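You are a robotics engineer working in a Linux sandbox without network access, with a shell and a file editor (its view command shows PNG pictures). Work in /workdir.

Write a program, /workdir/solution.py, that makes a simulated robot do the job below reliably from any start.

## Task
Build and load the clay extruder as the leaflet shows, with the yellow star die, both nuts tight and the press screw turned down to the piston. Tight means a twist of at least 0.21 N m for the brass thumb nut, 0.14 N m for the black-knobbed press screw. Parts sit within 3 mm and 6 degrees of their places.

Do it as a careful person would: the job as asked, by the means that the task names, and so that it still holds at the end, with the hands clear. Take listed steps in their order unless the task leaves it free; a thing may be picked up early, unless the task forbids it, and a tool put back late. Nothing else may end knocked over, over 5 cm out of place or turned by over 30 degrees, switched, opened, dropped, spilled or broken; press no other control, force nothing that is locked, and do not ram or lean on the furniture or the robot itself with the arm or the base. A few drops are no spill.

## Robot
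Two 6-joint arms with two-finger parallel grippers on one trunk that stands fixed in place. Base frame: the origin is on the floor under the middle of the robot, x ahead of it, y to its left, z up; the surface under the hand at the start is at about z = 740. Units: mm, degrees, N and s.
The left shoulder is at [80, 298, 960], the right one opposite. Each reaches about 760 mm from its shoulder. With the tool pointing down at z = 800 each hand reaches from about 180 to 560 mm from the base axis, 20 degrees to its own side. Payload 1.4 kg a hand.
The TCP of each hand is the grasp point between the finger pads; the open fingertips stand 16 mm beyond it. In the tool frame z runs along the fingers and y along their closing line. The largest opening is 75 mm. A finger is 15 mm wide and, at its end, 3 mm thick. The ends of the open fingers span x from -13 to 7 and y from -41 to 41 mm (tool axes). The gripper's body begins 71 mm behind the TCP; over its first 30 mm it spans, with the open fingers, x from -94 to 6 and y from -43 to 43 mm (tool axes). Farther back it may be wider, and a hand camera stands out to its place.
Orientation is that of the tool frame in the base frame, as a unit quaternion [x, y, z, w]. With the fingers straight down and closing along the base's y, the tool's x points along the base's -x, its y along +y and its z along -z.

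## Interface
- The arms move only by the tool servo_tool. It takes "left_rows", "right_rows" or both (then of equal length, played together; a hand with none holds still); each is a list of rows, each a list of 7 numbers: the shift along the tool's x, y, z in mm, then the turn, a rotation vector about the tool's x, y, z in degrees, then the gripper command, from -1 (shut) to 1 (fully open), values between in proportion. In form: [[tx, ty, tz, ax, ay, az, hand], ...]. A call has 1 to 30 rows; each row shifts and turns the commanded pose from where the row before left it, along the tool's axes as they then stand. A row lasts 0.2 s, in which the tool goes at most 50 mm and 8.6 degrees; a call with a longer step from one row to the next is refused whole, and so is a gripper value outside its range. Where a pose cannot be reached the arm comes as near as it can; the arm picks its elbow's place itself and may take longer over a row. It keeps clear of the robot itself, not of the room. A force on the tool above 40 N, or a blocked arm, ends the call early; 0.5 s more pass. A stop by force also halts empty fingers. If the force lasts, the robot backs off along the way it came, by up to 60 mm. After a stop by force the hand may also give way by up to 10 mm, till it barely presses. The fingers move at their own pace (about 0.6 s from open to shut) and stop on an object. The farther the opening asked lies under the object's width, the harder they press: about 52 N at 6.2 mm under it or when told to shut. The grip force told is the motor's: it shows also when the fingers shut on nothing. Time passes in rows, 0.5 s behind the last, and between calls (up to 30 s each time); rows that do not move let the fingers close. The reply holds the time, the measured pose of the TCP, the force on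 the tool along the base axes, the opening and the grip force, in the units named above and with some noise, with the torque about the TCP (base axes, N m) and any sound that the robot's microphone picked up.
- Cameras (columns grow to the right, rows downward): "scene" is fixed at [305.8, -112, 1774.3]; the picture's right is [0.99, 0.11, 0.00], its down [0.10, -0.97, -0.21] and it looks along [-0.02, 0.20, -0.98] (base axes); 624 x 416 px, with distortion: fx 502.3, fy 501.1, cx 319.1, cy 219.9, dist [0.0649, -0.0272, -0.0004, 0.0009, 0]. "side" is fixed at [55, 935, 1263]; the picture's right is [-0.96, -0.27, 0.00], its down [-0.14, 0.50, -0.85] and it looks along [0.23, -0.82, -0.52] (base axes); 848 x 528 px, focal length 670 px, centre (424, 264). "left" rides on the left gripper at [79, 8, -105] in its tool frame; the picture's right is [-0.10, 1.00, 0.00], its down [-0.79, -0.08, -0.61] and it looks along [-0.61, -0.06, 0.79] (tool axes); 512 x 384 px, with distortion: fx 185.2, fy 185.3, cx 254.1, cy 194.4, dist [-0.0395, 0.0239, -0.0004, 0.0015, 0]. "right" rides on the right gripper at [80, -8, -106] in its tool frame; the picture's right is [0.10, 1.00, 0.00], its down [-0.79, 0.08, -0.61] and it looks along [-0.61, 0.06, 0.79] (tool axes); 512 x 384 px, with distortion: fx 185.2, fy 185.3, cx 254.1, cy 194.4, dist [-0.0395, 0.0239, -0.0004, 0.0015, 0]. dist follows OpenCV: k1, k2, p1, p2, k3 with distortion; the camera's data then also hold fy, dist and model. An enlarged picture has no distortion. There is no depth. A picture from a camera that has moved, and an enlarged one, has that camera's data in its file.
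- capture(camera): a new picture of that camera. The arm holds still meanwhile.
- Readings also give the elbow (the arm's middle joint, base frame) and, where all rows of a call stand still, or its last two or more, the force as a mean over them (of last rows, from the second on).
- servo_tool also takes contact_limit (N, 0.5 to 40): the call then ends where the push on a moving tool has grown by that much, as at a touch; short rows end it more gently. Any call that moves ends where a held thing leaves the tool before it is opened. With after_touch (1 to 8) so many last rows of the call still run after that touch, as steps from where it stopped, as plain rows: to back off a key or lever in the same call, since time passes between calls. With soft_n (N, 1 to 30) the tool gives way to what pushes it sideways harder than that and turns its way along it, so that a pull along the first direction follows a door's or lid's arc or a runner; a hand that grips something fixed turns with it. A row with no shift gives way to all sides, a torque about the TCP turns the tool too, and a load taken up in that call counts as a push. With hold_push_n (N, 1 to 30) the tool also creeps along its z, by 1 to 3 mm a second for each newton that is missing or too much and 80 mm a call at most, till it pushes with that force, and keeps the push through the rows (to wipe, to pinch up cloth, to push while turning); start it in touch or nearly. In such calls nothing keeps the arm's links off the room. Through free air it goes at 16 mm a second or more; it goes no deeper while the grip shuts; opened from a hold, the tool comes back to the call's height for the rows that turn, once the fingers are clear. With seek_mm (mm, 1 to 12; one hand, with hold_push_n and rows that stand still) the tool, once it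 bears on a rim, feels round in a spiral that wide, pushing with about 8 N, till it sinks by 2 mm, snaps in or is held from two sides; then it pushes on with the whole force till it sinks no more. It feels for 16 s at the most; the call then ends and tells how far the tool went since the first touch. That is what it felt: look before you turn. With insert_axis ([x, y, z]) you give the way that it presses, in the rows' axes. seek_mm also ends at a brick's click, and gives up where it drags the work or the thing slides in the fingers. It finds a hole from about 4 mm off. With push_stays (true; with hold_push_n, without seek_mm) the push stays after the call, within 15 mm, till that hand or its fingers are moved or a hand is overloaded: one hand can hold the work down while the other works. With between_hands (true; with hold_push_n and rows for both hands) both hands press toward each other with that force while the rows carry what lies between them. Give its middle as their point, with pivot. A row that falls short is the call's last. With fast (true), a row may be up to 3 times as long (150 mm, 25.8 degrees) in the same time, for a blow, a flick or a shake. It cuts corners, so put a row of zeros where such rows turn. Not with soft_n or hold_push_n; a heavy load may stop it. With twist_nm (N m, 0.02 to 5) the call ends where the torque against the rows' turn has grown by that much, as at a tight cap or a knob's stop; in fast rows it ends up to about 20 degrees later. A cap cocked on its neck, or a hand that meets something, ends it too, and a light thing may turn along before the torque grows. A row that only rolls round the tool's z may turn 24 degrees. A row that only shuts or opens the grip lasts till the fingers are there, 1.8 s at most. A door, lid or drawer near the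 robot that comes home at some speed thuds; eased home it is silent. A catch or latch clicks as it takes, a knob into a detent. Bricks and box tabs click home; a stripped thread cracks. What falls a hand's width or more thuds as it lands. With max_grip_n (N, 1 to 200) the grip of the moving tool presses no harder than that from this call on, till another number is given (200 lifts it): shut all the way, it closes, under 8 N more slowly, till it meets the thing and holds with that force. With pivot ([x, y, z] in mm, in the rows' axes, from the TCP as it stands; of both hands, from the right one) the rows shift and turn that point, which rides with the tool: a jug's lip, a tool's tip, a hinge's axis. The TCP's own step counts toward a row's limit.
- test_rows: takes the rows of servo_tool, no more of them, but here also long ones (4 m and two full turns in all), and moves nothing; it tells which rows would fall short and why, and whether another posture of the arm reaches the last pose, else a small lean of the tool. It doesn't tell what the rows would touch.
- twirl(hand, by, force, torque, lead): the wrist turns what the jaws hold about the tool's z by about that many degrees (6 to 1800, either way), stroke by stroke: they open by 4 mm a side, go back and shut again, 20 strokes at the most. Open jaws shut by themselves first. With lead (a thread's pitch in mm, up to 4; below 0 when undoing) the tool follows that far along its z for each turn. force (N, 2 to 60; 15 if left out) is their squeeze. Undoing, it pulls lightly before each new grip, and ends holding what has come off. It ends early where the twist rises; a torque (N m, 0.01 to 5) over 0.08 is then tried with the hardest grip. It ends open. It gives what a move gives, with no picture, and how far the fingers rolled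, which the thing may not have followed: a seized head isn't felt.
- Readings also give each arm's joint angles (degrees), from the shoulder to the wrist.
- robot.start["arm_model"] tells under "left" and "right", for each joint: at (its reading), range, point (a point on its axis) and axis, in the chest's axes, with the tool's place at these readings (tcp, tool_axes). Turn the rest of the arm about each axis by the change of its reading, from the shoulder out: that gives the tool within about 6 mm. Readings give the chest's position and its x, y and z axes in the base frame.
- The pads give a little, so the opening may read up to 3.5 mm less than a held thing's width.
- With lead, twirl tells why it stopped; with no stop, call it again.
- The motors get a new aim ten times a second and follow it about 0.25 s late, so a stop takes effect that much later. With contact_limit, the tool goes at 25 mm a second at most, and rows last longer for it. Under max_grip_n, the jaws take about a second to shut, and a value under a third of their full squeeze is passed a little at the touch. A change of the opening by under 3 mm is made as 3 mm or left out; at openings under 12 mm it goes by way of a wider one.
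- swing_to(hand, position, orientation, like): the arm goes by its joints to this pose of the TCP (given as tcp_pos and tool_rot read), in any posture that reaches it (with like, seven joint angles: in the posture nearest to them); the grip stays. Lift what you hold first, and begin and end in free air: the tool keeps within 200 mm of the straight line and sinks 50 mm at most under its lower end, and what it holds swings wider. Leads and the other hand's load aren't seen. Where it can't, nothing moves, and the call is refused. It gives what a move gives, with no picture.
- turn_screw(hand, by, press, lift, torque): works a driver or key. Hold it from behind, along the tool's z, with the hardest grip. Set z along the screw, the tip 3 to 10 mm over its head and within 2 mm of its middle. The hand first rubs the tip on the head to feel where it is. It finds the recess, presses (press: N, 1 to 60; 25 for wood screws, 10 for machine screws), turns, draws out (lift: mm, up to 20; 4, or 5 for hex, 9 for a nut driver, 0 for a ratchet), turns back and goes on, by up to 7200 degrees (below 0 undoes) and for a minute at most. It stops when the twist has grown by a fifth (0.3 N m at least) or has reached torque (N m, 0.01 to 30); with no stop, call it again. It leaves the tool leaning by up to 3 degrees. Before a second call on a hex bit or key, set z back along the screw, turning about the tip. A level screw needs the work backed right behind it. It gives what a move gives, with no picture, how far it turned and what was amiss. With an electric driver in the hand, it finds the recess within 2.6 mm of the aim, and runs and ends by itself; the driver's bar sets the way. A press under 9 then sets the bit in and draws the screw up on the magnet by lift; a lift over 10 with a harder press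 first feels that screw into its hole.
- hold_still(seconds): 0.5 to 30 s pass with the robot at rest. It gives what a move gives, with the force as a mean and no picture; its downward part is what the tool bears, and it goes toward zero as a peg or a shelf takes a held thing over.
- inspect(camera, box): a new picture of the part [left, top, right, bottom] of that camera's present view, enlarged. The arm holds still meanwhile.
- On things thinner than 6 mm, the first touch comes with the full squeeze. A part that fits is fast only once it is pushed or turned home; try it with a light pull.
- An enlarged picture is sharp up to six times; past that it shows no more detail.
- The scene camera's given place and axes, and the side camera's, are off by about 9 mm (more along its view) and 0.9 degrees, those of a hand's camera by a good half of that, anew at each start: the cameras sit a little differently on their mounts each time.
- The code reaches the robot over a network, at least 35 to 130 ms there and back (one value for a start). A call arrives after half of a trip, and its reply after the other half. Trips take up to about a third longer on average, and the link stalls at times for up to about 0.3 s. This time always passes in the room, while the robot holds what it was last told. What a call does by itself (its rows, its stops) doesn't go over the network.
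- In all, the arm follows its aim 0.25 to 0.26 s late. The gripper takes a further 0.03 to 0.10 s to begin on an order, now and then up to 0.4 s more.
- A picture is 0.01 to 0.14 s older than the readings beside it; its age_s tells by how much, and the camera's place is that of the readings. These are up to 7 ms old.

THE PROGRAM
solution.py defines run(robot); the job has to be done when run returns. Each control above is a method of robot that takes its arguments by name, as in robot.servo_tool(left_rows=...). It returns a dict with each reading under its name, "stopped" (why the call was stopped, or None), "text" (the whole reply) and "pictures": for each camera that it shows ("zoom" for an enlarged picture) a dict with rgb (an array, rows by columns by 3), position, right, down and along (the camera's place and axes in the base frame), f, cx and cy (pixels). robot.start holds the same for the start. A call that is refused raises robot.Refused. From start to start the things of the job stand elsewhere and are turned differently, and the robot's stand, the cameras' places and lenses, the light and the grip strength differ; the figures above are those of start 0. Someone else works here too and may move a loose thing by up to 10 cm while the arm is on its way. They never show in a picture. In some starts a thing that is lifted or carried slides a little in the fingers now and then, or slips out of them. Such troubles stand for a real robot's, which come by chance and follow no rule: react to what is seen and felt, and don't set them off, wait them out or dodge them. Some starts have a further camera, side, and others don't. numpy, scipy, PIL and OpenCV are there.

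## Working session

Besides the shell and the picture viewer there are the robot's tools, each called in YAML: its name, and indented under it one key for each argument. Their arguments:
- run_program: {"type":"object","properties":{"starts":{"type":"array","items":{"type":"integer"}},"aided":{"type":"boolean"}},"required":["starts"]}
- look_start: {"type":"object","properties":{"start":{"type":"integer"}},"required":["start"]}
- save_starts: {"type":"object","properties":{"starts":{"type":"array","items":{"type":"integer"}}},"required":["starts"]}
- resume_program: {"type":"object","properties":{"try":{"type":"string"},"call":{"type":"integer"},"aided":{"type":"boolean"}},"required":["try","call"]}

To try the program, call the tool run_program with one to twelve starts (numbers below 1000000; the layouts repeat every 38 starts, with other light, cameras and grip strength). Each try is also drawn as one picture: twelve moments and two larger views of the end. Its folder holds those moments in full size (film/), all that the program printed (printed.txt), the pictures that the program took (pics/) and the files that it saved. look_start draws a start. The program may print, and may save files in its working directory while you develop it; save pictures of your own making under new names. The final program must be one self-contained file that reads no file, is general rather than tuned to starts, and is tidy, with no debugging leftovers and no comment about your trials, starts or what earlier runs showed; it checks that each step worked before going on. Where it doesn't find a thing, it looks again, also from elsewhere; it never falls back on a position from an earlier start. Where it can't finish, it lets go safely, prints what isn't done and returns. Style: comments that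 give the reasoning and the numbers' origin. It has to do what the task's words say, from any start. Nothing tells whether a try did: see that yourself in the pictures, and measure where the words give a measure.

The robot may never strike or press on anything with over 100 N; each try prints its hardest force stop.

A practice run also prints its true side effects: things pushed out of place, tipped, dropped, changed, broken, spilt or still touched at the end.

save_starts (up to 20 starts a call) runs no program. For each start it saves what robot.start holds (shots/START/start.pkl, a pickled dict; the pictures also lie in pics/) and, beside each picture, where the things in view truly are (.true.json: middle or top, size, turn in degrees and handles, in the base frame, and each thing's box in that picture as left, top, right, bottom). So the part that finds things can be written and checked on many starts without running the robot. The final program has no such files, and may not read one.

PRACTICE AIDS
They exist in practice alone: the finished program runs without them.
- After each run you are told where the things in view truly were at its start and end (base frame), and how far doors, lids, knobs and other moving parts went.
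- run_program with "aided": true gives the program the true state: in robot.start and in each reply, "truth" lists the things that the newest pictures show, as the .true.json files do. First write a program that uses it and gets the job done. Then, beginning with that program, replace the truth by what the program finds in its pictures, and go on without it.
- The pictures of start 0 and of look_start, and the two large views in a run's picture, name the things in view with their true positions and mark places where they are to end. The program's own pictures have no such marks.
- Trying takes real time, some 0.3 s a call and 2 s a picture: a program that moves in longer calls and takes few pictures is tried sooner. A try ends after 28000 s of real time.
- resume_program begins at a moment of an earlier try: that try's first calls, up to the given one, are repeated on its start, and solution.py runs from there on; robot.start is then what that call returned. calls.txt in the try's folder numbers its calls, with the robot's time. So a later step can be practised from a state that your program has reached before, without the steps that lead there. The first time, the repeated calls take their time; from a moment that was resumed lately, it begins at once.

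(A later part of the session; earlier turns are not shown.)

```bash
cd /workdir && sed -n 381,724p src/80_job.py; cat src/90_run.py dev/t_common.py dev/t_run.py
```

```text
            parts = [part for part in self.loose if part.kind is step.kind]
            if not parts:
                raise Setback(f"the {step.kind.name} is not to be seen")
            if self.take(min(parts, key=lambda part: norm(part.place[:3, 3] - step.spot[:3, 3])), step):
                return
        raise Setback(f"the {step.kind.name} does not come into a good grip")

    def move_stand(self, place):
        for part in self.built[1:]:
            part.place = place @ inv(self.stand.place) @ part.place
        self.stand.place = place

    def find_stand(self, arm, region):
        """Measures the stand from where the hand is now, and returns the pictures with one of the region.

        From some sides little of the stand shows, so the parts that fit its rods closely are
        first fitted along with it.
        """
        held = [Thing(arm.held.shape, arm.tool @ arm.held.place)] if arm.held else []
        sight = arm.look([*self.things(), *held], None, region)
        rigid = [self.stand, *(part for part in self.built[1:] if part.kind in (HOLDER, SPACER, YOKE))]
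        rough = Sight(sight.views, sight.camera, sight.doubt, [h for h in sight.hiders if h not in rigid])
        found = rough.find(Group(*rigid), self.stand.place, spread(1, 1, .2, .05, .05, .5))
        if found.score < .55:
            pushed = rough.find(Group(*rigid), self.stand.place, spread(6, 6, .2, .05, .05, 4), wide=True)
            found = pushed if pushed.score > found.score + .08 else found
        say('  stand', found.score, found.count, untwist(found.pose))
        if found.score < .4:
            raise Setback("the stand is not where it was")
        sight.doubt = carried(found.cov, inv(sight.camera) @ found.pose)
        self.move_stand(found.pose)
        if len(rigid) > 1:
            self.move_stand(sight.find(STAND, found.pose, spread(.5, .5, .1, .02, .02, .3), self.stand).pose)
        return sight

    def find_seat(self, arm, step):
        """Where the held part has to go."""
        near = Thing(Shape(Box(35, 75, step.entry - 20, step.entry)), self.stand.place)
        sight = self.find_stand(arm, near.surround(0))
        seat = self.stand.place @ step.spot
        for part in self.built[1:]:
            if part.kind is step.into:
                found = sight.find(part.shape, part.place, spread(.7, .7, .15, .1, .1, .4), part)
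                seat[:3, 3] += seat[:3, :2] @ (inv(seat) @ found.pose)[:2, 3]
        say('  seat', untwist(self.stand.place), 'off', (inv(self.stand.place @ step.spot) @ seat)[:2, 3])
        return seat

    def aim(self, arm, planned, place):
        """The tool pose near the planned one that brings the held part to the place."""
        part = arm.held
        would = inv(place) @ planned @ part.place
        alike = 360 / len(part.kind.turns)
        yaw = heading(would) if part.kind.round else round(heading(would) / alike) * alike
        return place @ Rz(yaw) @ inv(part.place)

    def feel_in(self, arm, mouth, depth, reach=2.5):
        """Slides the held part to and fro over the mouth, pressing lightly; tells whether it sank in.

        The sweeps run along the arm's reach, each a little further to one side. The hand's height
        is known to 2 mm only, so over a shallow seat it first touches the rim to learn it.
        """
        part, axes = arm.held, arm.axes_at(mouth)

        def foot():
            return (inv(axes) @ arm.tool @ part.place)[:3, 3]

        def press(spot, force, rows):
            tool = self.aim(arm, self.leg.end, pose(mouth[:3, :3], apply(axes, spot)))
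            arm.bear(tool, axes[:3, :3] @ force, part.place[:3, 3], rows)
            say('  press', np.array(spot), np.array(force), 'foot', foot(), 'turn', untwist(tool @ inv(arm.tool))[3:], np.array(arm.reply['ft_force']))
            if norm(foot()[:2]) > (8.5 if part.kind in (SPACER, NUT) else 13):
                raise Setback(f"the {part.kind.name} slid off its seat")
            return foot()[2]

        if depth < SHALLOW:
            sunk = max(press((-RIM, 0, -5), (0, 0, 0), 5), -1.5) - .55 * depth
        else:
            sunk = -3
            if foot()[2] < sunk or press((0, 0, -6.5), (0, 0, 0), 5) < sunk:
                return True
        drag, way = (.6, 1) if depth < SHALLOW else (.3, -np.sign(foot()[0]))
        for sweep, side in enumerate(np.array((0, 1, 1, -1, -1, 2, 2, -2, -2, 0)) * reach / 3):
            end = reach * min(1 + sweep / 4, 1.6)
            for push in range(4):
                x, y, _ = foot()
                if press((way * end, 1.6 * side - .6 * y, -1), (way * drag, 0, -2.5), 3 if push else 5) < sunk:
                    return True
                if way * foot()[0] > .5 * end or drag == 3:
                    break
                drag = min(drag + (.15 if way * (foot()[0] - x) > 2.5 else .5), 3)     # once sliding, it runs on
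            drag, way = .65 * drag + .25, -way
        return False

    def lower(self, arm, seat, goal, force):
        """Lets the held part down to a height over its seat, and there draws it toward the middle."""
        part, pull = arm.held, np.zeros(2)

        def foot():
            return (inv(seat) @ arm.tool @ part.place)[:3, 3]

        for _ in range(14):
            before = foot()[2]
            to = max(goal, before - 16)
            push = seat[:3, :3] @ (*pull, -force * (to == goal))
            arm.bear(self.aim(arm, self.leg.end, seat @ shift(z=to)), push, part.place[:3, 3],
                     int(abs(before - to) / 4) + 2)
            say('  lower', to, pull, foot(), np.array(arm.reply['ft_force']))
            if foot()[2] > to + (6 if to > goal else 2.6):
                if not self.feel_in(arm, seat @ shift(z=max(foot()[2], goal + 5.6)), 6, 1.5):
                    if foot()[2] < goal + 5:    # perhaps it has only slid in the fingers; a look will tell
                        return
                    break
            elif to == goal:
                if norm(foot()[:2]) < 1 or norm(pull) > 1:
                    return
                pull -= .7 * foot()[:2] / norm(foot()[:2])
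        raise Setback(f"the {part.kind.name} jams")

    def catch_thread(self, arm, seat):
        """Turns the held part a little, since it would tip off if let go before. A light pull tests it."""
        part = arm.held
        axis = seat @ shift(z=(inv(seat) @ arm.tool @ part.place)[2, 3])
        tools = [axis @ Rz(-yaw) @ inv(axis) @ self.aim(arm, self.leg.end, axis) for yaw in range(0, 26, 5)]
        arm.bear(tools[0], (0, 0, -2.5), part.place[:3, 3], 4)
        say('  centred', (inv(seat) @ arm.tool @ part.place)[:3, 3])
        arm.follow([arm.joints(tool) for tool in tools[1:]], pace=10, push=2)
        low = arm.tool[2, 3]
        arm.bear(shift(z=8.5) @ tools[-1], (0, 0, 0), PADS, 4)
        say('  pull', (inv(seat) @ axis)[:3, 3], (inv(seat) @ arm.tool @ part.place)[:3, 3], arm.tool[2, 3] - low)
        if arm.tool[2, 3] > low + 3:
            raise Setback(f"the {part.kind.name} does not catch its thread")
        arm.bear(tools[-1], (0, 0, 0), PADS, 3)

    def insert(self, step):
        arm = self.leg.arm
        part, top = arm.held, max(ROD_TOP + 12, step.release + 25)
        seat, depth = self.stand.place @ step.spot, step.entry - step.release
        release = (inv(seat) @ self.leg.end @ inv(part.kind.grips[self.leg.grip]))[2, 3]

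        def at(z):
            return self.aim(arm, self.leg.end, seat @ shift(z=z))

        extra = next((dz for dz in (14, 7) if strain(arm.rough_joints(at(top + dz))) < 8), 0)
        self.travel(arm, arm.joints(at(top + extra)))
        self.check_hand(arm)
        seat = self.find_seat(arm, step)
        if top > step.entry + 20:
            arm.settle(at(top), (2.5, 1.5, 5), part.place)
            self.slide(arm, at(step.entry + 12))
            self.check_hand(arm)
            seat = self.find_seat(arm, step)
        aside = arm.axes_at(seat)[:3, 0] * -RIM * (depth < SHALLOW)
        arm.settle(shift(*aside) @ at(step.entry + 6), (2.5, .7, 4), part.place)
        entered = self.feel_in(arm, seat @ shift(z=step.entry), depth)
        if entered and step.entry > ROD_NECK > step.release:
            entered = self.feel_in(arm, seat @ shift(z=ROD_NECK), 6, 1.5)
        if part.kind.pitch:
            self.catch_thread(arm, seat)
        elif entered or depth < SHALLOW:    # in a shallow seat it can't fall, and a look will tell
            self.lower(arm, self.stand.place @ step.spot, release, 1.5 * (release < step.seat + 3))
        else:
            raise Setback(f"the {part.kind.name} does not go in")
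        tool = arm.tool
        self.leave(arm)
        self.slide(arm, shift(z=25) @ tool)
        self.confirm(arm, part, step)
        self.slide(arm, shift(z=max(25, top - release - 10)) @ tool, 35)

    def confirm(self, arm, part, step):
        """Counts the part as built in, if a picture shows it at its seat."""
        seat = step.spot @ shift(z=step.release if part.kind.pitch else step.seat)
        left = inv(self.stand.place @ seat) @ part.place
        part.place = self.stand.place @ seat @ shift(*left[:2, 3]) @ Rz(heading(left))
        sight = self.find_stand(arm, part.surround(12))
        found = sight.find(part.shape, part.place, spread(1.5, 1.5, 1.5, 2, 2, 1 + part.kind.spin), part, wide=True)
        if found.count > 20 and found.score < .4:
            askew = sight.find(part.shape, part.place, spread(4, 4, 3, 15, 15, 1 + part.kind.spin), part, wide=True)
            found = askew if askew.score > found.score + .1 else found
        off = inv(self.stand.place @ seat) @ found.pose
        say('placed', part.kind.name, arm.width, found.score, found.count, untwist(off))
        part.place = found.pose
        if found.count > 20:        # the barrel may hide the slug
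            if found.score < .25:
                self.loose.remove(part)
                raise Setback(f"the {part.kind.name} did not stay at its seat")
            slack = 2.5 if part.kind.pitch or part.kind is SLUG else 1
            if norm(off[:2, 3]) > 2.8 * slack or abs(off[2, 3]) > 2 * slack or lean(off) > 2.5 * slack:
                raise Setback(f"the {part.kind.name} does not sit right")
        self.loose.remove(part)
        self.built.append(part)
        part.place = self.stand.place @ seat @ Rz(heading(off) if part.kind.round else 0)

    def plan_strokes(self, part):
        """The arm and the grip that best turn the part, and the headings of one stroke."""
        kind, plans = part.kind, []
        for arm in self.arms:
            site = Site(arm, kind, shift(*part.place[:3, 3]) @ shift(z=-6), 25, self.things(part), free=True, play=12,
                        slant=42)
            if stroke := best_stroke(site, np.flatnonzero(kind.widths == kind.width), STROKE // 15):
                plans.append((stroke[0] + 2 * (arm is not self.leg.arm), arm, *stroke[1:]))
        if not plans:
            raise Setback(f"no hand can turn the {kind.name}")
        cost, arm, grip, first = min(plans, key=lambda plan: plan[0])
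        say('STROKES', arm.name, cost, untwist(kind.grips[grip] @ DOWN), first)
        return arm, kind.grips[grip], np.linspace(first, first - STROKE, 17)

    def thread(self, step):
        """Turns the part down stroke by stroke till it meets its seat, and tightens it."""
        part, kind = self.built[-1], step.kind
        arm, grip, headings = self.plan_strokes(part)

        def tool(yaw):
            return shift(*part.place[:3, 3]) @ Rz(yaw) @ grip

        def height():
            """Finds the part anew, since each stroke may push the loose stand a little."""
            found = self.look_at(arm, part).find(part.shape, part.place, spread(1.5, 1.5, 1.5, .3, .3, kind.spin),
                                                 part, wide=True)
            say('STROKE seen', found.score, untwist(inv(self.stand.place @ step.spot) @ found.pose))
            if found.score < .3:
                if self.doubts(part.middle):    # missed twice: it has come off
                    self.built.pop()
                self.doubted.append(part.middle)
                raise Setback(f"the {kind.name} is not on its thread")
            part.place = shift(*found.pose[:3, 3]) @ Rz(heading(found.pose))
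            return part.place[2, 3] - self.stand.place[2, 3] - step.seat

        self.only(arm)
        arm.opening = kind.width + 14
        self.travel(arm, arm.joints(tool(headings[0]) @ shift(z=-42)))
        height()
        arm.settle(tool(headings[0]) @ shift(z=-25), (3, 2, 5), tries=2)
        arm.go(arm.joints(tool(headings[0])), pace=12)
        arm.settle(tool(headings[0]), (2, 2, 2.5), tries=2)
        stalled = False
        for _ in range(int(2 * 360 / STROKE * (step.release - step.seat) / kind.pitch)):
            above = height()
            if stalled and above < 1.8:
                break
            arm.grip(0, max_grip_n=kind.turning_grip)
            path = [arm.joints(tool(yaw)) for yaw in headings]
            try:
                arm.follow(path[1:], pace=14, push=1.5 * (above > step.release - step.seat - 3), twist_nm=.15)
                stalled = False
            except Setback as e:
                say('   stop', e)
                stalled = True
            say('    end', (arm.tool @ inv(grip) - part.place)[:3, 3], heading(arm.tool @ inv(grip)) - headings[0], arm.width, np.array(arm.reply['ft_force']), np.array(arm.reply['ft_torque']))
            arm.grip(kind.width + 14)
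            done = int(np.argmin([norm(q - arm.q) for q in path]))
            arm.follow(path[:max(done, 1)][::-1], pace=14)
        else:
            raise Setback(f"the {kind.name} does not come down")
        checkpoint(self, 'threaded')
        self.tighten(arm, part, [tool(yaw) for yaw in np.arange(headings[2], headings[-1], -1)])
        arm.go(arm.joints(arm.tool @ shift(z=-42)), pace=12)

    def tighten(self, arm, part, tools):
        """Turns on in small steps, with the hardest grip, until the twist is enough."""
        arm.go(arm.joints(tools[0]), pace=10)
        arm.settle(tools[0], (2, 2, 2.5), tries=2)
        arm.grip(0, max_grip_n=200)
        for before, tool in zip(tools, tools[1:]):
            q = arm.joints(tool)
            step = 10 * (q - arm.joints(before))
            arm.send([arm.lead(q, step)])
            torque = arm.twist_on(apply(part.place, part.kind.head), step)[5]
            say('   tight', torque, heading(arm.tool @ inv(tools[0])), arm.width, np.array(arm.reply['ft_force']), np.array(arm.reply['ft_torque']))
            if torque > part.kind.tight:
                break
        self.let_go(arm)
        if torque < part.kind.tight:
            raise Setback(f"the {part.kind.name} does not get tight")

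    def back_off(self, arm):
        """Takes the hand straight up, till it and its load are above what stands near."""
        points = [apply(arm.tool, (0, 0, FINGER_Z[-1]))]
        if arm.held:
            points += list(apply(arm.tool @ arm.held.place, arm.held.shape.corners))
        tops = [apply(t.place, t.shape.corners)[:, 2].max() for t in (*self.loose, *self.built)
                if norm(t.middle[:2] - points[0][:2]) < t.shape.reach + 50]
        rise = max(tops, default=30) + 12 - np.min(points, 0)[2]
        if rise > 3:
            self.lift(arm, rise)

    def recover(self, keep):
        """Frees both hands after a setback. A part that is still held is kept, or else put back."""
        for arm in self.arms:
            if arm.held and not arm.grips(arm.held.kind.widths[self.leg.grip]):
                arm.held = None
            if not arm.held and arm.opening == 0:
                self.let_go(arm)
            try:
                self.back_off(arm)
            except Stuck:
                if not arm.held:
                    raise
                self.leave(arm)
                self.back_off(arm)
            if arm.held and not keep:
                self.set_down(arm, self.leg.start)

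    def carry_out(self, number, step):
        """Does one of the leaflet's steps, and starts it over after each setback."""
        for attempt in range(10):
            try:
                if attempt:
                    self.recover(keep=attempt % 2 and self.inserting)
                elif number == 1:
                    self.clear_ahead(step)
                holding = any(arm.held for arm in self.arms)
                if attempt and not holding:
                    self.survey(step.kind if len(self.built) <= number else None)
                if len(self.built) <= number:
                    if not holding:
                        self.inserting = False
                        self.fetch(step)
                    self.inserting = True
                    self.insert(step)
                if step.kind.pitch:
                    self.thread(step)
                return True
            except Setback as trouble:
                print(f"Setback with the {step.kind.name}: {trouble}.")
                say('SETBACK', trouble)
        return False

    def prepare(self):
        self.find_bench()
        self.survey()
        for arm in self.arms[::-1]:
            self.calibrate(arm)
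        checkpoint(self, 'prepared')

    def finish(self):
        """Puts down what is still held and takes both hands clear."""
        for _ in range(3):
            try:
                self.recover(keep=False)
                for arm in self.arms:
                    self.park(arm)
                return
            except Setback as trouble:
                print(f"Setback while clearing the hands: {trouble}.")


def run(robot):
    job, done = Job(robot), 0
    try:
        job.prepare()
        while done < len(STEPS) and job.carry_out(done + 1, STEPS[done]):
            done += 1
    except Setback as trouble:
        print(f"Could not begin: {trouble}.")
    job.finish()
    if done < len(STEPS):
        print("Not done:", ", ".join(step.kind.name for step in STEPS[done:]))
# ======================================================= dev helpers
SEEN = set()
import re, pickle, time, os, sys, json, traceback
cv2.setNumThreads(1)
np.set_printoptions(precision=2, suppress=True, linewidth=200)
class Counted:
    def __init__(s, robot, n=0): s.r = robot; s.start = robot.start; s.n = n; s.t = 0; s.last = robot.start; s.Refused = robot.Refused; s.truth = robot.start.get('truth')
    def __getattr__(s, k):
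        f = getattr(s.r, k)
        def g(**a):
            out = f(**a); s.n += 1; s.t = out.get('time_s', s.t); s.last = out; s.truth = out.get('truth', s.truth)
            if 'sound' in out['text'].lower() or 'hear' in out['text'].lower(): say('SOUND', [l for l in out['text'].split('\n') if 'sound' in l.lower() or 'hear' in l.lower()])
            for l in out['text'].split('\n'):
                key = re.sub(r'[-\d., ]+', '', l)
                if key not in SEEN and s.n > 20 and ':' not in l[:22] or re.search('short|reach|limit|posture', l): say('   TEXT', l[:200])
                SEEN.add(key)
            return out
        return g
ROB = [None]; T0 = time.time()
LOG = open('log.txt', 'w') if os.path.basename(os.getcwd())[:1].isdigit() else sys.stdout
def say(*a):
    r = ROB[0]
    print(f'[{r.n} {r.t:.0f}s {time.time() - T0:.0f}r]' if r else '', *[round(float(x), 2) if isinstance(x, float) else x for x in a], file=LOG, flush=True)
NFIT = [0]
_find = Sight.find
def overlay(sight, shape, T, but, text, guess=None):
    ims = []
    for v in sight.views:
        im = v.rgb[..., ::-1].copy()
        for X, col in ((guess, (255, 0, 255)), (T, (0, 255, 0))):
            if X is None: continue
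            C = inv(sight.camera) @ X
            for u in v.project(apply(C, sight.visible(shape, C, but)[::1 if X is T else 3, :3])):
                if abs(u).max() < 5000: cv2.circle(im, tuple(np.round(u * 8).astype(int)), 7, col, -1, cv2.LINE_AA, 3)
        ims.append(im)
    im = np.hstack(ims[-2:]); cv2.putText(im, text, (4, 18), 0, .6, (0, 255, 255), 2)
    return im
SAVEFITS = [True]
def find_dbg(self, shape, guess, cov, but=None, wide=False):
    f = _find(self, shape, guess, cov, but, wide)
    if ROB[0] and SAVEFITS[0]:
        os.makedirs('fits', exist_ok=True); NFIT[0] += 1
        name = 'bench' if shape is BENCH else 'stand' if shape is STAND else next((k.name.split()[-1] for k in globals().values() if isinstance(k, Kind) and k.shape is shape), 'other')
        cv2.imwrite(f'fits/{ROB[0].n:04d}_{NFIT[0]}_{name}.jpg', overlay(self, shape, f.pose, but, f'{ROB[0].n} {name} {f.score:.2f} n{f.count}', guess))
        if name not in ('bench',): pickle.dump(dict(n=ROB[0].n, nv=len(self.views), camera=self.camera, doubt=self.doubt, guess=guess, cov=cov, hid=[(h.shape.solids and [(type(s).__name__, vars(s)) for s in h.shape.solids], h.place) for h in self.hiders if h is not but], fit=tuple(f), name=name, views=[(cv2.imencode('.png', v.rgb)[1], v.f, v.centre) for v in self.views[-1:]]), open(f'fits/{ROB[0].n:04d}_{NFIT[0]}_{name}.pkl', 'wb'))
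    return f
Sight.find = find_dbg
_learn = Calibration.learn
def learn_dbg(self, q, trail, camera, information):
    if ROB[0]: say('  cam miss', untwist(inv(self.camera(q, trail)[0] @ inv(self.mount)) @ camera @ inv(self.mount)))
    _learn(self, q, trail, camera, information)
Calibration.learn = learn_dbg
class Pk(pickle.Pickler):
    def persistent_id(s, o):
        if isinstance(o, Counted): return 'robot'
        if isinstance(o, (Kind, Shape, Thing)):
            for k, v in globals().items():
                if v is o: return k
                if isinstance(v, (Kind, Thing)) and v.shape is o: return k + '.shape'
        if isinstance(o, type) and globals().get(o.__name__) is o: return o.__name__
class Upk(pickle.Unpickler):
    def persistent_load(s, k): return ROB[0] if k == 'robot' else eval(k)
def checkpoint(job, tag):
    with open(f'ck_{ROB[0].n}.pkl', 'wb') as f: Pk(f).dump((job, ROB[0].n, ROB[0].start))
    say('CHECKPOINT', tag)
def restore(robot):
    """resume: dev/resume.txt names the checkpoint file"""
    ROB[0] = Counted(robot)
    if robot.start.get('time_s', 1) == 0: return None
    job, n, start = Upk(open(open('/workdir/dev/resume.txt').read().strip(), 'rb')).load()
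    ROB[0].n = n; ROB[0].start = start
    return job

def dump(L):
    """saves the sights of a seek, with the truth, for offline tests"""
    job = L['self']; ss = [dict(views=[(cv2.imencode('.png', v.rgb)[1], v.f, v.centre) for v in s.views], camera=s.camera, doubt=s.doubt, hiders=s.hiders) for s in L['sights']]
    with open(f'seek_{ROB[0].n}.pkl', 'wb') as f: Pk(f).dump((dict(job=job, sights=ss, spots=L['spots'], kind=L['kind'], fits=[tuple(f) for f in L['fits']], truth=ROB[0].truth), ROB[0].n, None))
    return ''
NAMES = {'tile': TILE, 'holder': HOLDER, 'star': DIE, 'barrel': BARREL, 'slug': SLUG, 'piston': PISTON, 'spacer': SPACER, 'yoke': YOKE, 'nut': NUT, 'screw': SCREW}
_Survey = Survey.__init__
def sv_init(self, views, camera, stand):
    if ROB[0]: pickle.dump(dict(views=[(cv2.imencode('.png', v.rgb)[1], v.f, v.centre) for v in views], camera=camera, stand=stand.place), open(f'sv_{ROB[0].n}.pkl', 'wb'))
    _Survey(self, views, camera, stand)
Survey.__init__ = sv_init
_locate = locate
def locate(sight, kind, spot, lies, stand, on_top=True, **k):
    if on_top:
        keep, SAVEFITS[0] = SAVEFITS[0], False
        try: return _locate(sight, kind, spot, lies, stand, on_top, **k)
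        finally: SAVEFITS[0] = keep
    return _locate(sight, kind, spot, lies, stand, on_top, **k)
_carry = Job.carry_out
LAST = 12
def carry(self, number, step):
    if number <= getattr(self, 'done', 0): return True
    if number > LAST: return False
    ok = _carry(self, number, step)
    if ok: self.done = number; checkpoint(self, step.kind.name)
    return ok
Job.carry_out = carry
_run = run
def run(robot):
    job = restore(robot); robot = ROB[0]
    if job is not None:
        Job.__new__ = lambda cls, *a: job; Job.__init__ = lambda s, r: None; Job.prepare = lambda s: None
    try: _run(robot)
    except Exception: say(traceback.format_exc()); print('CRASH')
    say('END')
```

```bash
cd /workdir && cat dev/lg.py; python3 dev/lg.py 029_start4 | cut -c1-230 | tail -70
```

```text
"""lg.py run from to : log lines between call numbers; lg.py run : only headlines"""
import sys,re
L=open(f'/workdir/runs/{sys.argv[1]}/log.txt').read().split('\n')
def cl(l): return re.sub(r' +',' ',re.sub(r'^\[(\d+) (\d+)s \d+r\]',r'\1',l)).replace('[ ','[').replace(' ]',']').replace('np.float64','')[:int(sys.argv[4]) if len(sys.argv)>4 else 190]
for l in L:
    m=re.match(r'\[(\d+) ',l)
    if len(sys.argv)>3:
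        if not m or int(sys.argv[2])<=int(m[1])<=int(sys.argv[3]): 
            if l: print(cl(l))
    elif re.search('ROUTE|SETBACK|SOUND|placed|STROKES|Trace|Error',l): print(cl(l))
126 ROUTE die holder left 4.61 58 [-1. 0. 18.95 0. -30. 0.] [0.48 1.63 61.79] True
156 placed die holder 70.6 0.73 382.8 [0.37 0.64 -0.19 0.47 -0.21 179.9]
159 ROUTE yellow star die left 4.25 46 [-2.59 0. 23. 0. -15. 0.] [-2.1 -0.3 73.9] True
193 placed yellow star die 51.7 0.63 149.2 [-0.92 0.22 0.12 0.19 0.24 0.17]
196 ROUTE barrel left 0.46 55 [-2.59 0. 51.8 0. -15. 0.] [-0.63 2.57 106.29] True
228 placed barrel 67.1 0.79 297.2 [0.33 -0. -0.69 0.06 0.3 -75.28]
231 ROUTE clay slug left 3.83 38 [-2.59 0. 40.8 0. -15. 0.] [-1.73 1.43 134.37] True
268 placed clay slug 51.0 0.53 75.6 [-1.01 0.78 0.89 -0.13 0.35 -30.18]
270 ROUTE piston left 3.84 38.6 [-2.59 0. 30.3 0. -15. 0.] [-1.61 0.93 133.96] True
301 placed piston 51.3 0.58 160.4 [0.51 0.24 0.35 0.5 -0.18 -30.07]
302 ROUTE spacer left 1.47 15.6 [-2.59 0. 64.8 0. -15. 0.] [-1.37 58.25 119.29] True
335 placed spacer 28.2 0.62 174.0 [0.78 -0.44 -0.25 -0.14 0.36 -30.4]
338 ROUTE spacer left 1.89 15.6 [-3.83 0. 64.92 0. -22.5 0.] [-1.6 -53.71 120.08] True
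372 placed spacer 27.7 0.61 176.0 [-0.37 0.29 0.81 -0.07 -0.52 -44.58]
375 ROUTE yoke right 2.68 36 [-25. 0. 18.75 0. -30. 0.] [1.34 -24.44 147.81] True
408 placed yoke 48.4 0.71 383.2 [1.93 -0.32 -0.27 -0.41 -0.46 0.]
409 ROUTE thumb nut right 2.0 29 [-6.09 0. 21.29 0. -37.5 0.] [-1.69 51.49 167.44] True
439 placed thumb nut 39.6 0.72 201.6 [-0.35 0.32 0.06 0.02 -0.49 35.23]
440 STROKES left 4.03 [-1.31 0. 21.39 0. -7.5 0.] 30
572 ROUTE thumb nut right 1.09 29 [-3.83 0. 21.92 0. -22.5 0.] [-2.02 -60.2 169.07] True
583 SOUND ['heard: thud']
583 SETBACK the right arm was stopped: stopped in row 8 (right hand): the held thing left the tool; the commanded pose is now the measured one
597 ROUTE thumb nut left 0.41 29 [-2.59 0. 21.8 0. -15. 0.] [-2.3 -55.59 168.93] True
618 SETBACK the left arm was stopped: stopped in row 6 (left hand): the held thing left the tool; the commanded pose is now the measured one
634 ROUTE thumb nut right 2.99 29 [-6.09 0. 21.29 0. -37.5 0.] [-3.19 -62.14 168.47] True
641 ROUTE press screw right 0.66 11.0 [9.91 0. 39.18 0. 97.5 0.] [-157.4 -242.68 24.25] False
667 ROUTE press screw left 0.66 44.0 [-10. 0. 65.49 -0. -90. -0.] [-121.54 271.54 31.98] False
671 ROUTE press screw right 0.49 44.0 [9.24 0. 69.31 0. 67.5 0.] [-162.39 88.22 32.05] False
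691 ROUTE press screw left 0.29 44.0 [-9.66 0. 68.07 0. -75. 0.] [-119.71 269.71 32.38] False
714 ROUTE press screw left 0.37 44.0 [-9.24 0. 69.31 0. -67.5 0.] [-118.79 151.21 32.32] False
733 ROUTE press screw left 0.37 44.0 [-9.24 0. 69.31 0. -67.5 0.] [-118.79 268.79 32.32] False
752 SETBACK the thumb nut does not come into a good grip
764 ROUTE thumb nut right 3.01 29 [-6.09 0. 21.29 0. -37.5 0.] [-3.19 -62.14 168.47] True
772 ROUTE press screw left 0.37 44.0 [-9.24 0. 69.31 0. -67.5 0.] [-118.79 151.21 32.32] False
791 ROUTE press screw left 0.37 44.0 [-9.24 0. 69.31 0. -67.5 0.] [-118.79 268.79 32.32] False
810 ROUTE press screw left 0.37 44.0 [-9.24 0. 69.31 0. -67.5 0.] [-118.79 151.21 32.32] False
830 ROUTE press screw left 0.37 44.0 [-9.24 0. 69.31 0. -67.5 0.] [-118.79 268.79 32.32] False
849 ROUTE press screw left 0.37 44.0 [-9.24 0. 69.31 0. -67.5 0.] [-118.79 151.21 32.32] False
868 ROUTE press screw left 0.37 44.0 [-9.24 0. 69.31 0. -67.5 0.] [-118.79 268.79 32.32] False
886 SETBACK the thumb nut does not come into a good grip
898 ROUTE thumb nut right 3.01 29 [-6.09 0. 21.29 0. -37.5 0.] [-3.19 -62.14 168.47] True
905 ROUTE press screw left 0.36 44.0 [-9.24 0. 69.31 0. -67.5 0.] [-118.79 151.21 32.32] False
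925 ROUTE press screw left 0.37 44.0 [-9.24 0. 69.31 0. -67.5 0.] [-118.79 268.79 32.32] False
945 ROUTE press screw left 0.37 44.0 [-9.24 0. 69.31 0. -67.5 0.] [-118.79 151.21 32.32] False
964 ROUTE press screw left 0.37 44.0 [-9.24 0. 69.31 0. -67.5 0.] [-118.79 268.79 32.32] False
982 ROUTE press screw left 0.37 44.0 [-9.24 0. 69.31 0. -67.5 0.] [-118.79 151.21 32.32] False
1000 ROUTE press screw left 0.37 44.0 [-9.24 0. 69.31 0. -67.5 0.] [-118.79 268.79 32.32] False
1019 SETBACK the thumb nut does not come into a good grip
1031 ROUTE thumb nut right 3.01 29 [-6.09 0. 21.29 0. -37.5 0.] [-3.19 -62.14 168.47] True
1039 ROUTE press screw left 0.36 44.0 [-9.24 0. 69.31 0. -67.5 0.] [-118.79 151.21 32.32] False
1060 ROUTE press screw left 0.37 44.0 [-9.24 0. 69.31 0. -67.5 0.] [-118.79 268.79 32.32] False
1078 ROUTE press screw left 0.37 44.0 [-9.24 0. 69.31 0. -67.5 0.] [-118.79 151.21 32.32] False
1097 ROUTE press screw left 0.37 44.0 [-9.24 0. 69.31 0. -67.5 0.] [-118.79 268.79 32.32] False
1115 ROUTE press screw left 0.37 44.0 [-9.24 0. 69.31 0. -67.5 0.] [-118.79 151.21 32.32] False
1133 ROUTE press screw left 0.37 44.0 [-9.24 0. 69.31 0. -67.5 0.] [-118.79 268.79 32.32] False
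1151 SETBACK the thumb nut does not come into a good grip
1163 ROUTE thumb nut right 2.99 29 [-6.09 0. 21.29 0. -37.5 0.] [-3.19 -62.14 168.47] True
1171 ROUTE press screw left 0.36 44.0 [-9.24 0. 69.31 0. -67.5 0.] [-118.79 151.21 32.32] False
1181 SETBACK the left arm was stopped: stopped in row 4 (left hand): the held thing left the tool; the commanded pose is now the measured one
1195 ROUTE thumb nut right 3.01 29 [-6.09 0. 21.29 0. -37.5 0.] [-3.19 -62.14 168.47] True
1202 ROUTE press screw left 0.41 44.0 [-9.24 0. 69.31 0. -67.5 0.] [-118.79 151.21 32.32] False
1222 ROUTE press screw left 0.37 44.0 [-9.24 0. 69.31 0. -67.5 0.] [-118.79 268.79 32.32] False
1241 ROUTE press screw left 0.37 44.0 [-9.24 0. 69.31 0. -67.5 0.] [-118.79 151.21 32.32] False
1260 ROUTE press screw left 0.37 44.0 [-9.24 0. 69.31 0. -67.5 0.] [-118.79 268.79 32.32] False
1268 SETBACK the left arm was stopped: stopped in row 4 (left hand): the held thing left the tool; the commanded pose is now the measured one
1270 SOUND ['heard: thud']
1282 ROUTE thumb nut right 2.99 29 [-6.09 0. 21.29 0. -37.5 0.] [-3.19 -62.14 168.47] True
1289 SETBACK no grip takes the thumb nut to its place
1301 ROUTE thumb nut right 3.0 29 [-6.09 0. 21.29 0. -37.5 0.] [-3.19 -62.14 168.47] True
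1308 SETBACK no grip takes the thumb nut to its place
```

```bash
cd /workdir && python3 dev/lg.py 029_start4 570 645 260; ls runs/029_start4/fits | awk -F_ '$1>=570 && $1<=642' | grep jpg; tail -30 runs/029_start4/printed.txt | cut -c1-200
```

```text
572 CHECKPOINT thumb nut
572 ROUTE thumb nut right 1.09 29 [-3.83 0. 21.92 0. -22.5 0.] [-2.02 -60.2 169.07] True
575 measure thumb nut 0.65 91.8 [0.56 0.26 -0.03] 0.58
576 settled 0 [1.24 -0.05 0.75 0.15 -0.33 -0.35]
578 settled 0 [0.34 -0.82 -0.53 0.1 -0.25 -0.23]
579 gripped 29 28.8 [0.65 -0.75 0.29 0.23 -0.22 0.15]
583 SOUND ['heard: thud']
583 TEXT stopped in row 8 (right hand): the held thing left the tool; the commanded pose is now the measured one
583 SETBACK the right arm was stopped: stopped in row 8 (right hand): the held thing left the tool; the commanded pose is now the measured one
597 SURVEY [('thumb nut', array([-102., -175., 0.]), 0), ('press screw', array([-146., -378., 10.]), 90)] 4
597 ROUTE thumb nut left 0.41 29 [-2.59 0. 21.8 0. -15. 0.] [-2.3 -55.59 168.93] True
599 measure thumb nut 0.62 91.8 [4.76 2.39 -0.05] 0.29
606 settled 6 [2.12 -1.56 4.12 0.02 -0.52 0.02]
613 settled 5 [0.56 -0.52 -0.19 0.17 0.29 0.06]
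614 gripped 29 28.6 [-0.53 -0.47 0.34 -0.16 0.3 -0.02]
618 TEXT stopped in row 6 (left hand): the held thing left the tool; the commanded pose is now the measured one
618 SETBACK the left arm was stopped: stopped in row 6 (left hand): the held thing left the tool; the commanded pose is now the measured one
634 SURVEY [('thumb nut', array([-31., -108., 0.]), 0), ('press screw', array([-146., -378., 10.]), 90)] 4
634 ROUTE thumb nut right 2.99 29 [-6.09 0. 21.29 0. -37.5 0.] [-3.19 -62.14 168.47] True
636 measure thumb nut 0.56 123.8 [-1.18 1.79 -4.69] 179.72
641 ROUTE press screw right 0.66 11.0 [9.91 0. 39.18 0. 97.5 0.] [-157.4 -242.68 24.25] False
643 measure press screw 0.43 167.0 [-1.94 3.32 -0.09] 85.52
643 askew 0.47 153.1 [-2.2 3.17 -0.13] 86.5
0575_204_nut.jpg
0575_205_nut.jpg
0575_206_nut.jpg
0597_207_other.jpg
0599_208_nut.jpg
0599_209_nut.jpg
0599_210_nut.jpg
0634_211_other.jpg
0636_212_nut.jpg
0636_213_nut.jpg
0636_214_nut.jpg
Setback with the thumb nut: the right arm was stopped: stopped in row 8 (right hand): the held thing left the tool; the commanded pose is now the measured one.
Setback with the thumb nut: the left arm was stopped: stopped in row 6 (left hand): the held thing left the tool; the commanded pose is now the measured one.
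Setback with the thumb nut: the thumb nut does not come into a good grip.
Setback with the thumb nut: the thumb nut does not come into a good grip.
Setback with the thumb nut: the thumb nut does not come into a good grip.
Setback with the thumb nut: the thumb nut does not come into a good grip.
Setback with the thumb nut: the left arm was stopped: stopped in row 4 (left hand): the held thing left the tool; the commanded pose is now the measured one.
Setback with the thumb nut: the left arm was stopped: stopped in row 4 (left hand): the held thing left the tool; the commanded pose is now the measured one.
Setback with the thumb nut: no grip takes the thumb nut to its place.
Setback with the thumb nut: no grip takes the thumb nut to its place.
Not done: thumb nut, press screw
```

```bash
cd /workdir && python3 dev/lg.py 029_start7 | cut -c1-200 | tail -32; echo; python3 dev/lg.py 029_start9 | cut -c1-200 | tail -12; echo; python3 dev/lg.py 029_start11 | cut -c1-200 | tail -28
```

```text
154 ROUTE yellow star die left 4.99 46 [-3.83 0. 23.12 0. -22.5 0.] [-1.64 -0.41 73.82] True
193 placed yellow star die 49.3 0.67 163.2 [0.21 0.36 0.18 -0.05 -0.2 0.11]
196 ROUTE barrel left 2.06 55 [-5. 0. 51.75 0. -30. 0.] [-4.22 1.18 105.69] True
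230 placed barrel 68.2 0.8 364.0 [-0.32 -0.41 -0.37 -0.2 0.3 -0.02]
233 ROUTE clay slug left 7.93 38 [-8.66 0. 37.49 0. -60. 0.] [-6.51 5.95 130.22] True
266 placed clay slug 49.9 0 0 [-0.63 -1.03 -0.44 0.09 0.06 -29.91]
268 ROUTE piston left 4.68 38.6 [-3.83 0. 30.42 0. -22.5 0.] [-2.48 3.12 132.95] True
308 placed piston 50.2 0.57 156.4 [-0.62 -0.05 0.51 -0.37 -0.31 -30.07]
309 ROUTE spacer left 2.05 15.6 [-3.83 0. 64.92 0. -22.5 0.] [-3.77 57.66 118.42] True
342 placed spacer 27.3 0.71 174.0 [0.67 -0.63 -0.28 -0.06 0.44 -14.86]
345 ROUTE spacer left 2.98 15.6 [-5. 0. 64.75 0. -30. 0.] [-3.72 -53.53 118.91] True
380 placed spacer 29.1 0.66 174.0 [0.27 -0.28 0.31 0.07 0.12 -29.77]
383 ROUTE yoke left 5.01 36 [-25. 0. 18.75 0. -30. 0.] [1.07 26.05 146.9] True
428 placed yoke 49.6 0.73 391.2 [-0.46 -0.63 0.07 -0.96 -0.77 -179.97]
429 ROUTE thumb nut left 1.27 29 [-5. 0. 21.75 0. -30. 0.] [-2.54 56.14 167.31] True
462 placed thumb nut 39.7 0.71 182.4 [-1.73 0.19 0.73 0.38 0.06 -25.18]
463 STROKES left 3.16 [-3.83 0. 21.92 0. -22.5 0.] 45
587 ROUTE thumb nut right 2.06 29 [-6.09 0. 21.29 0. -37.5 0.] [-1.86 -59.64 166.86] True
616 placed thumb nut 41.5 0.75 197.6 [-0.53 -0.49 -0.17 0.15 -0.1 18.84]
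617 STROKES left 7.15 [-7.07 0. 20.56 0. -45. 0.] 30
751 ROUTE press screw right 5.37 44.0 [-7.93 0. 71.57 0. -52.5 0.] [-4.05 -3.5 209.82] True
754 SETBACK the press screw is not where it was
766 ROUTE press screw right 12.21 44.0 [-9.91 0. 64.18 -0. -97.5 -0.] [-5.08 -5.28 202.44] True
782 SETBACK the stand is not where it was
803 SETBACK no grip takes the press screw to its place
814 SETBACK no grip takes the press screw to its place
825 SETBACK no grip takes the press screw to its place
836 SETBACK no grip takes the press screw to its place
847 SETBACK no grip takes the press screw to its place
858 SETBACK no grip takes the press screw to its place
869 SETBACK no grip takes the press screw to its place
880 SETBACK no grip takes the press screw to its place

563 ROUTE thumb nut left 0.33 29 [-2.59 0. 21.8 0. -15. 0.] [-1.88 -56.16 167.75] True
595 placed thumb nut 42.5 0.66 183.6 [-0.35 0.31 0.74 1.29 0.63 -39.47]
596 STROKES left 1.96 [-1.31 0. 21.39 0. -7.5 0.] 30
743 ROUTE press screw right 7.35 44.0 [-7.93 0. 71.57 0. -52.5 0.] [-2.03 -6.23 208.9] True
746 SETBACK the press screw is not where it was
758 ROUTE press screw right 12.74 44.0 [-9.91 0. 64.18 -0. -97.5 -0.] [-3.04 -7.95 201.51] True
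760 ROUTE press screw right 9.88 44.0 [-10. 0. 65.49 -0. -90. -0.] [-3.08 -8.02 202.82] True
779 SETBACK the stand is not where it was
800 ROUTE press screw right 12.47 44.0 [-9.91 0. 64.18 -0. -97.5 -0.] [-3.04 -7.95 201.51] True
802 ROUTE press screw right 9.84 44.0 [-10. 0. 65.49 -0. -90. -0.] [-3.08 -8.02 202.82] True
837 placed press screw 56.5 0.65 294.6 [-0.5 -0.66 -0.43 0.07 0.16 56.57]
838 STROKES left 2.56 [-2.59 0. 73.8 0. -15. 0.] 30

371 placed spacer 29.2 0.62 176.0 [0.57 -0.73 0.14 0.34 0.36 -29.87]
374 ROUTE yoke left 2.75 36 [-23.83 0. 18.92 0. -22.5 0.] [-0.34 23.35 147.55] True
400 placed yoke 48.8 0.71 392.2 [-0.36 -0.48 0.61 0.39 0.54 179.96]
401 ROUTE thumb nut right 2.88 29 [-7.07 0. 20.56 0. -45. 0.] [-3.49 50.64 166.18] True
429 placed thumb nut 41.4 0.85 207.6 [0.18 1.24 -0.04 -0.39 -0.43 34.64]
430 STROKES left 4.18 [-1.31 0. 21.39 0. -7.5 0.] 30
551 ROUTE thumb nut right 1.27 29 [-5. 0. 21.75 0. -30. 0.] [-2.48 -61.2 168.11] True
582 placed thumb nut 41.1 0.76 191.6 [-0.41 0.33 0.04 -0.2 0.28 20.35]
583 STROKES right 4.52 [-6.09 0. 21.29 0. -37.5 0.] 90
705 ROUTE press screw left 6.85 44.0 [-7.93 0. 71.57 0. -52.5 0.] [-7.5 2.08 209.99] True
708 SETBACK the press screw is not where it was
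724 ROUTE press screw left 6.49 14.3 [0. 29.2 64.85 0. 127.28 127.28] [-130.9 149.78 49.29] False
732 SETBACK the fingers missed the press screw
751 ROUTE press screw left 6.47 14.3 [0. 29.2 64.85 0. 127.28 127.28] [-130.9 149.78 49.29] False
760 SETBACK the fingers missed the press screw
779 ROUTE press screw left 5.87 14.3 [0. 29.2 64.85 0. 127.28 127.28] [-130.9 149.78 49.29] False
788 SETBACK the fingers missed the press screw
790 SETBACK something is in the left hand's way
804 ROUTE press screw left 6.38 14.3 [0. 29.2 64.85 0. 127.28 127.28] [-130.9 149.78 49.29] False
817 SETBACK the fingers missed the press screw
836 ROUTE press screw left 6.44 14.3 [0. 29.2 64.85 0. 127.28 127.28] [-130.9 149.78 49.29] False
844 SETBACK the fingers missed the press screw
863 ROUTE press screw left 6.39 14.3 [0. 29.2 64.85 0. 127.28 127.28] [-130.9 149.78 49.29] False
872 SETBACK the fingers missed the press screw
892 ROUTE press screw left 6.32 14.3 [0. 29.2 64.85 0. 127.28 127.28] [-130.9 149.78 49.29] False
905 SETBACK the fingers missed the press screw
924 ROUTE press screw left 6.32 14.3 [0. 29.2 64.85 0. 127.28 127.28] [-130.9 149.78 49.29] False
937 SETBACK the fingers missed the press screw
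```

```bash
cd /workdir && python3 dev/lg.py 029_start14 | cut -c1-200 | head -30; echo; python3 dev/lg.py 029_start16 | cut -c1-200 | head -12
```

```text
63 ROUTE white tile left 4.92 50 [-3.83 0. 21.42 0. -22.5 0.] [-3.83 0. 31.42] True
124 placed white tile 52.8 0.66 168.0 [-0.38 1.63 1.44 2.67 -0.57 0.09]
124 SETBACK the white tile does not sit right
142 ROUTE yellow star die left 0.04 46 [-1.31 0. 22.59 0. -7.5 0.] [-161.26 90.34 22.59] False
163 ROUTE barrel left 0.03 55 [-1.31 0. 51.39 0. -7.5 0.] [-121.13 -89.35 51.39] False
181 ROUTE barrel left 0.03 55 [-1.31 0. 51.39 0. -7.5 0.] [-11.31 150. 51.39] False
201 ROUTE barrel left 0.03 55 [-1.31 0. 51.39 0. -7.5 0.] [-81.31 150. 51.39] False
219 ROUTE spacer left 0.28 15.6 [-3.83 0. 64.92 0. -22.5 0.] [-123.31 -28.09 64.92] False
238 ROUTE spacer left 0.0 15.6 [-0. 0. 63.7 0. -0. 0.] [-80. 270. 63.7] False
257 ROUTE barrel left 0.03 55 [-1.31 0. 51.39 0. -7.5 0.] [-11.31 150. 51.39] False
276 SETBACK the white tile does not come into a good grip
292 ROUTE barrel left 0.03 55 [-1.31 0. 51.39 0. -7.5 0.] [-81.31 150. 51.39] False
311 ROUTE barrel left 0.03 55 [-1.31 0. 51.39 0. -7.5 0.] [-11.31 150. 51.39] False
329 ROUTE barrel left 0.03 55 [-1.31 0. 51.39 0. -7.5 0.] [-81.31 150. 51.39] False
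350 ROUTE barrel left 0.03 55 [-1.31 0. 51.39 0. -7.5 0.] [-11.31 150. 51.39] False
369 ROUTE barrel left 0.03 55 [-1.31 0. 51.39 0. -7.5 0.] [-81.31 150. 51.39] False
389 ROUTE barrel left 0.03 55 [-1.31 0. 51.39 0. -7.5 0.] [-11.31 150. 51.39] False
407 ROUTE barrel left 0.03 55 [-1.31 0. 51.39 0. -7.5 0.] [-81.31 150. 51.39] False
426 SETBACK the white tile does not come into a good grip
442 ROUTE barrel left 0.03 55 [-1.31 0. 51.39 0. -7.5 0.] [-11.31 150. 51.39] False
463 ROUTE barrel left 0.03 55 [-1.31 0. 51.39 0. -7.5 0.] [-81.31 150. 51.39] False
481 ROUTE barrel left 0.03 55 [-1.31 0. 51.39 0. -7.5 0.] [-11.31 150. 51.39] False
499 ROUTE barrel left 0.03 55 [-1.31 0. 51.39 0. -7.5 0.] [-81.31 150. 51.39] False
519 ROUTE barrel left 0.03 55 [-1.31 0. 51.39 0. -7.5 0.] [-11.31 150. 51.39] False
538 ROUTE barrel left 0.03 55 [-1.31 0. 51.39 0. -7.5 0.] [-81.31 150. 51.39] False
557 ROUTE barrel left 0.03 55 [-1.31 0. 51.39 0. -7.5 0.] [-11.31 150. 51.39] False
576 SETBACK the white tile does not come into a good grip
592 ROUTE barrel left 0.03 55 [-1.31 0. 51.39 0. -7.5 0.] [-81.31 150. 51.39] False
618 ROUTE barrel left 0.03 55 [-1.31 0. 51.39 0. -7.5 0.] [-11.31 150. 51.39] False
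637 ROUTE barrel left 0.03 55 [-1.31 0. 51.39 0. -7.5 0.] [-81.31 150. 51.39] False

63 ROUTE white tile left 4.73 50 [-2.59 0. 21.3 0. -15. 0.] [-2.59 0. 31.3] True
76 SETBACK a pose is out of reach
76 SETBACK a pose is out of reach
97 ROUTE white tile left 4.79 50 [-2.59 0. 21.3 0. -15. 0.] [-2.19 0.51 31.62] True
156 placed white tile 53.0 0.66 168.0 [-0.55 0.31 1.02 -0.13 0.49 -0.03]
160 ROUTE die holder left 5.76 58 [-1. 0. 18.95 0. -30. 0.] [1.2 2.17 61.8] True
206 placed die holder 71.7 0.71 384.0 [-0.45 0.37 -0.17 0.53 -0.39 179.99]
209 ROUTE yellow star die left 4.54 46 [-3.83 0. 23.12 0. -22.5 0.] [-2.22 1.04 73.83] True
242 placed yellow star die 51.3 0.65 160.4 [0.3 -0.13 -0.15 -0.1 -0.31 0.04]
245 ROUTE barrel left 1.43 55 [-3.83 0. 51.92 0. -22.5 0.] [-0.98 3.33 106.83] True
287 placed barrel 67.3 0.65 364.0 [-2. -1.74 0.21 0.08 -0.17 -60.04]
290 ROUTE clay slug left 4.21 38 [-3.83 0. 40.92 0. -22.5 0.] [-2.24 1.99 132.99] True
```

```bash
cd /workdir && python3 dev/lg.py 029_start7 750 805 230; echo; python3 dev/lg.py 029_start11 704 762 230; ls runs/029_start7/fits | awk -F_ '$1>=750 && $1<=805' | grep jpg | tr '\n' ' '; ls runs/029_start11/fits | awk -F_ '$1>=704 && $1<=762' | grep jpg| tr '\n' ' '
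```

```text
751 CHECKPOINT thumb nut
751 ROUTE press screw right 5.37 44.0 [-7.93 0. 71.57 0. -52.5 0.] [-4.05 -3.5 209.82] True
754 measure press screw 0.23 136.7 [6.43 18.22 -0.29] 60.13
754 askew 0.27 151.6 [31.62 16.4 19.55] 38.33
754 SETBACK the press screw is not where it was
766 SURVEY [('press screw', array([119., -181., -8.]), 74)] 3
766 ROUTE press screw right 12.21 44.0 [-9.91 0. 64.18 -0. -97.5 -0.] [-5.08 -5.28 202.44] True
768 measure press screw 0.61 174.1 [0.63 -0.8 1.37] 74.43
772 settled 3 [1.2 0.43 1.95 -0.02 -0.86 -0.07]
774 settled 0 [-0.34 -0.72 0.42 -0.04 -0.14 -0.06]
775 gripped 44.0 42.5 [-0.65 -0.41 -0.48 -0.09 -0.13 0.04]
780 hand 42.5 0.41 0.59 [4.06 3.11 -0.23 23.11 0.12 -2.58] foot [3.98 -0.12 -1.03]
782 stand 0 0 [-2.01 2.21 0.58 -0.33 0.5 0.95]
782 SETBACK the stand is not where it was
784 hand 42.8 0.67 0.67 [0.01 0.05 -0.1 0.55 0.26 -0.13] foot [0.01 -0.11 -0.41]
803 SURVEY [('press screw', array([125., -178., -7.]), 74)] 3
803 SETBACK no grip takes the press screw to its place

705 CHECKPOINT thumb nut
705 ROUTE press screw left 6.85 44.0 [-7.93 0. 71.57 0. -52.5 0.] [-7.5 2.08 209.99] True
708 measure press screw 0.21 158.9 [23.91 -0.78 -18.64] 161.74
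708 askew 0.23 155.0 [19.59 -22.41 -10.48] 84.28
708 SETBACK the press screw is not where it was
724 SURVEY [('press screw', array([96., -5., 6.]), 85)] 4
724 ROUTE press screw left 6.49 14.3 [0. 29.2 64.85 0. 127.28 127.28] [-130.9 149.78 49.29] False
726 measure press screw 0.58 161.2 [0.31 -3.84 0.08] 85.26
728 settled 1 [-1.55 -1.47 -0.31 0.36 0.01 -0.1]
730 settled 0 [0.92 1.19 0.56 0.19 -0.5 0.06]
731 gripped 14.3 17.4 [-0.1 1.51 -0.54 -0.41 -0.17 0.31]
732 SETBACK the fingers missed the press screw
751 SURVEY [('press screw', array([97., -6., 5.]), 85)] 4
751 ROUTE press screw left 6.47 14.3 [0. 29.2 64.85 0. 127.28 127.28] [-130.9 149.78 49.29] False
753 measure press screw 0.55 170.7 [0.35 -2.8 0.66] 85.57
755 settled 1 [0.32 0.54 1.21 0.07 0.13 0.15]
758 settled 1 [-0.95 0.33 0.49 0.72 0.33 0.24]
759 gripped 14.3 18.1 [0.23 -0.47 -0.99 -0.28 0.78 0.02]
760 SETBACK the fingers missed the press screw
0754_193_screw.jpg 0754_194_screw.jpg 0754_195_screw.jpg 0754_196_screw.jpg 0754_197_screw.jpg 0754_198_screw.jpg 0754_199_screw.jpg 0754_200_screw.jpg 0754_201_screw.jpg 0754_202_screw.jpg 0754_203_screw.jpg 0754_204_screw.jpg 0754_205_screw.jpg 0754_206_screw.jpg 0754_207_screw.jpg 0754_208_screw.jpg 0766_209_other.jpg 0768_210_screw.jpg 0768_211_screw.jpg 0768_212_screw.jpg 0780_213_screw.jpg 0780_214_screw.jpg 0782_215_other.jpg 0782_216_other.jpg 0784_217_screw.jpg 0784_218_screw.jpg 0803_219_other.jpg 0708_203_screw.jpg 0708_204_screw.jpg 0708_205_screw.jpg 0708_206_screw.jpg 0708_207_screw.jpg 0708_208_screw.jpg 0708_209_screw.jpg 0708_210_screw.jpg 0708_211_screw.jpg 0708_212_screw.jpg 0708_213_screw.jpg 0708_214_screw.jpg 0708_215_screw.jpg 0708_216_screw.jpg 0708_217_screw.jpg 0708_218_screw.jpg 0708_219_screw.jpg 0708_220_screw.jpg 0724_221_other.jpg 0726_222_screw.jpg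 0726_223_screw.jpg 0726_224_screw.jpg 0751_225_other.jpg 0753_226_screw.jpg 0753_227_screw.jpg 0753_228_screw.jpg 
```

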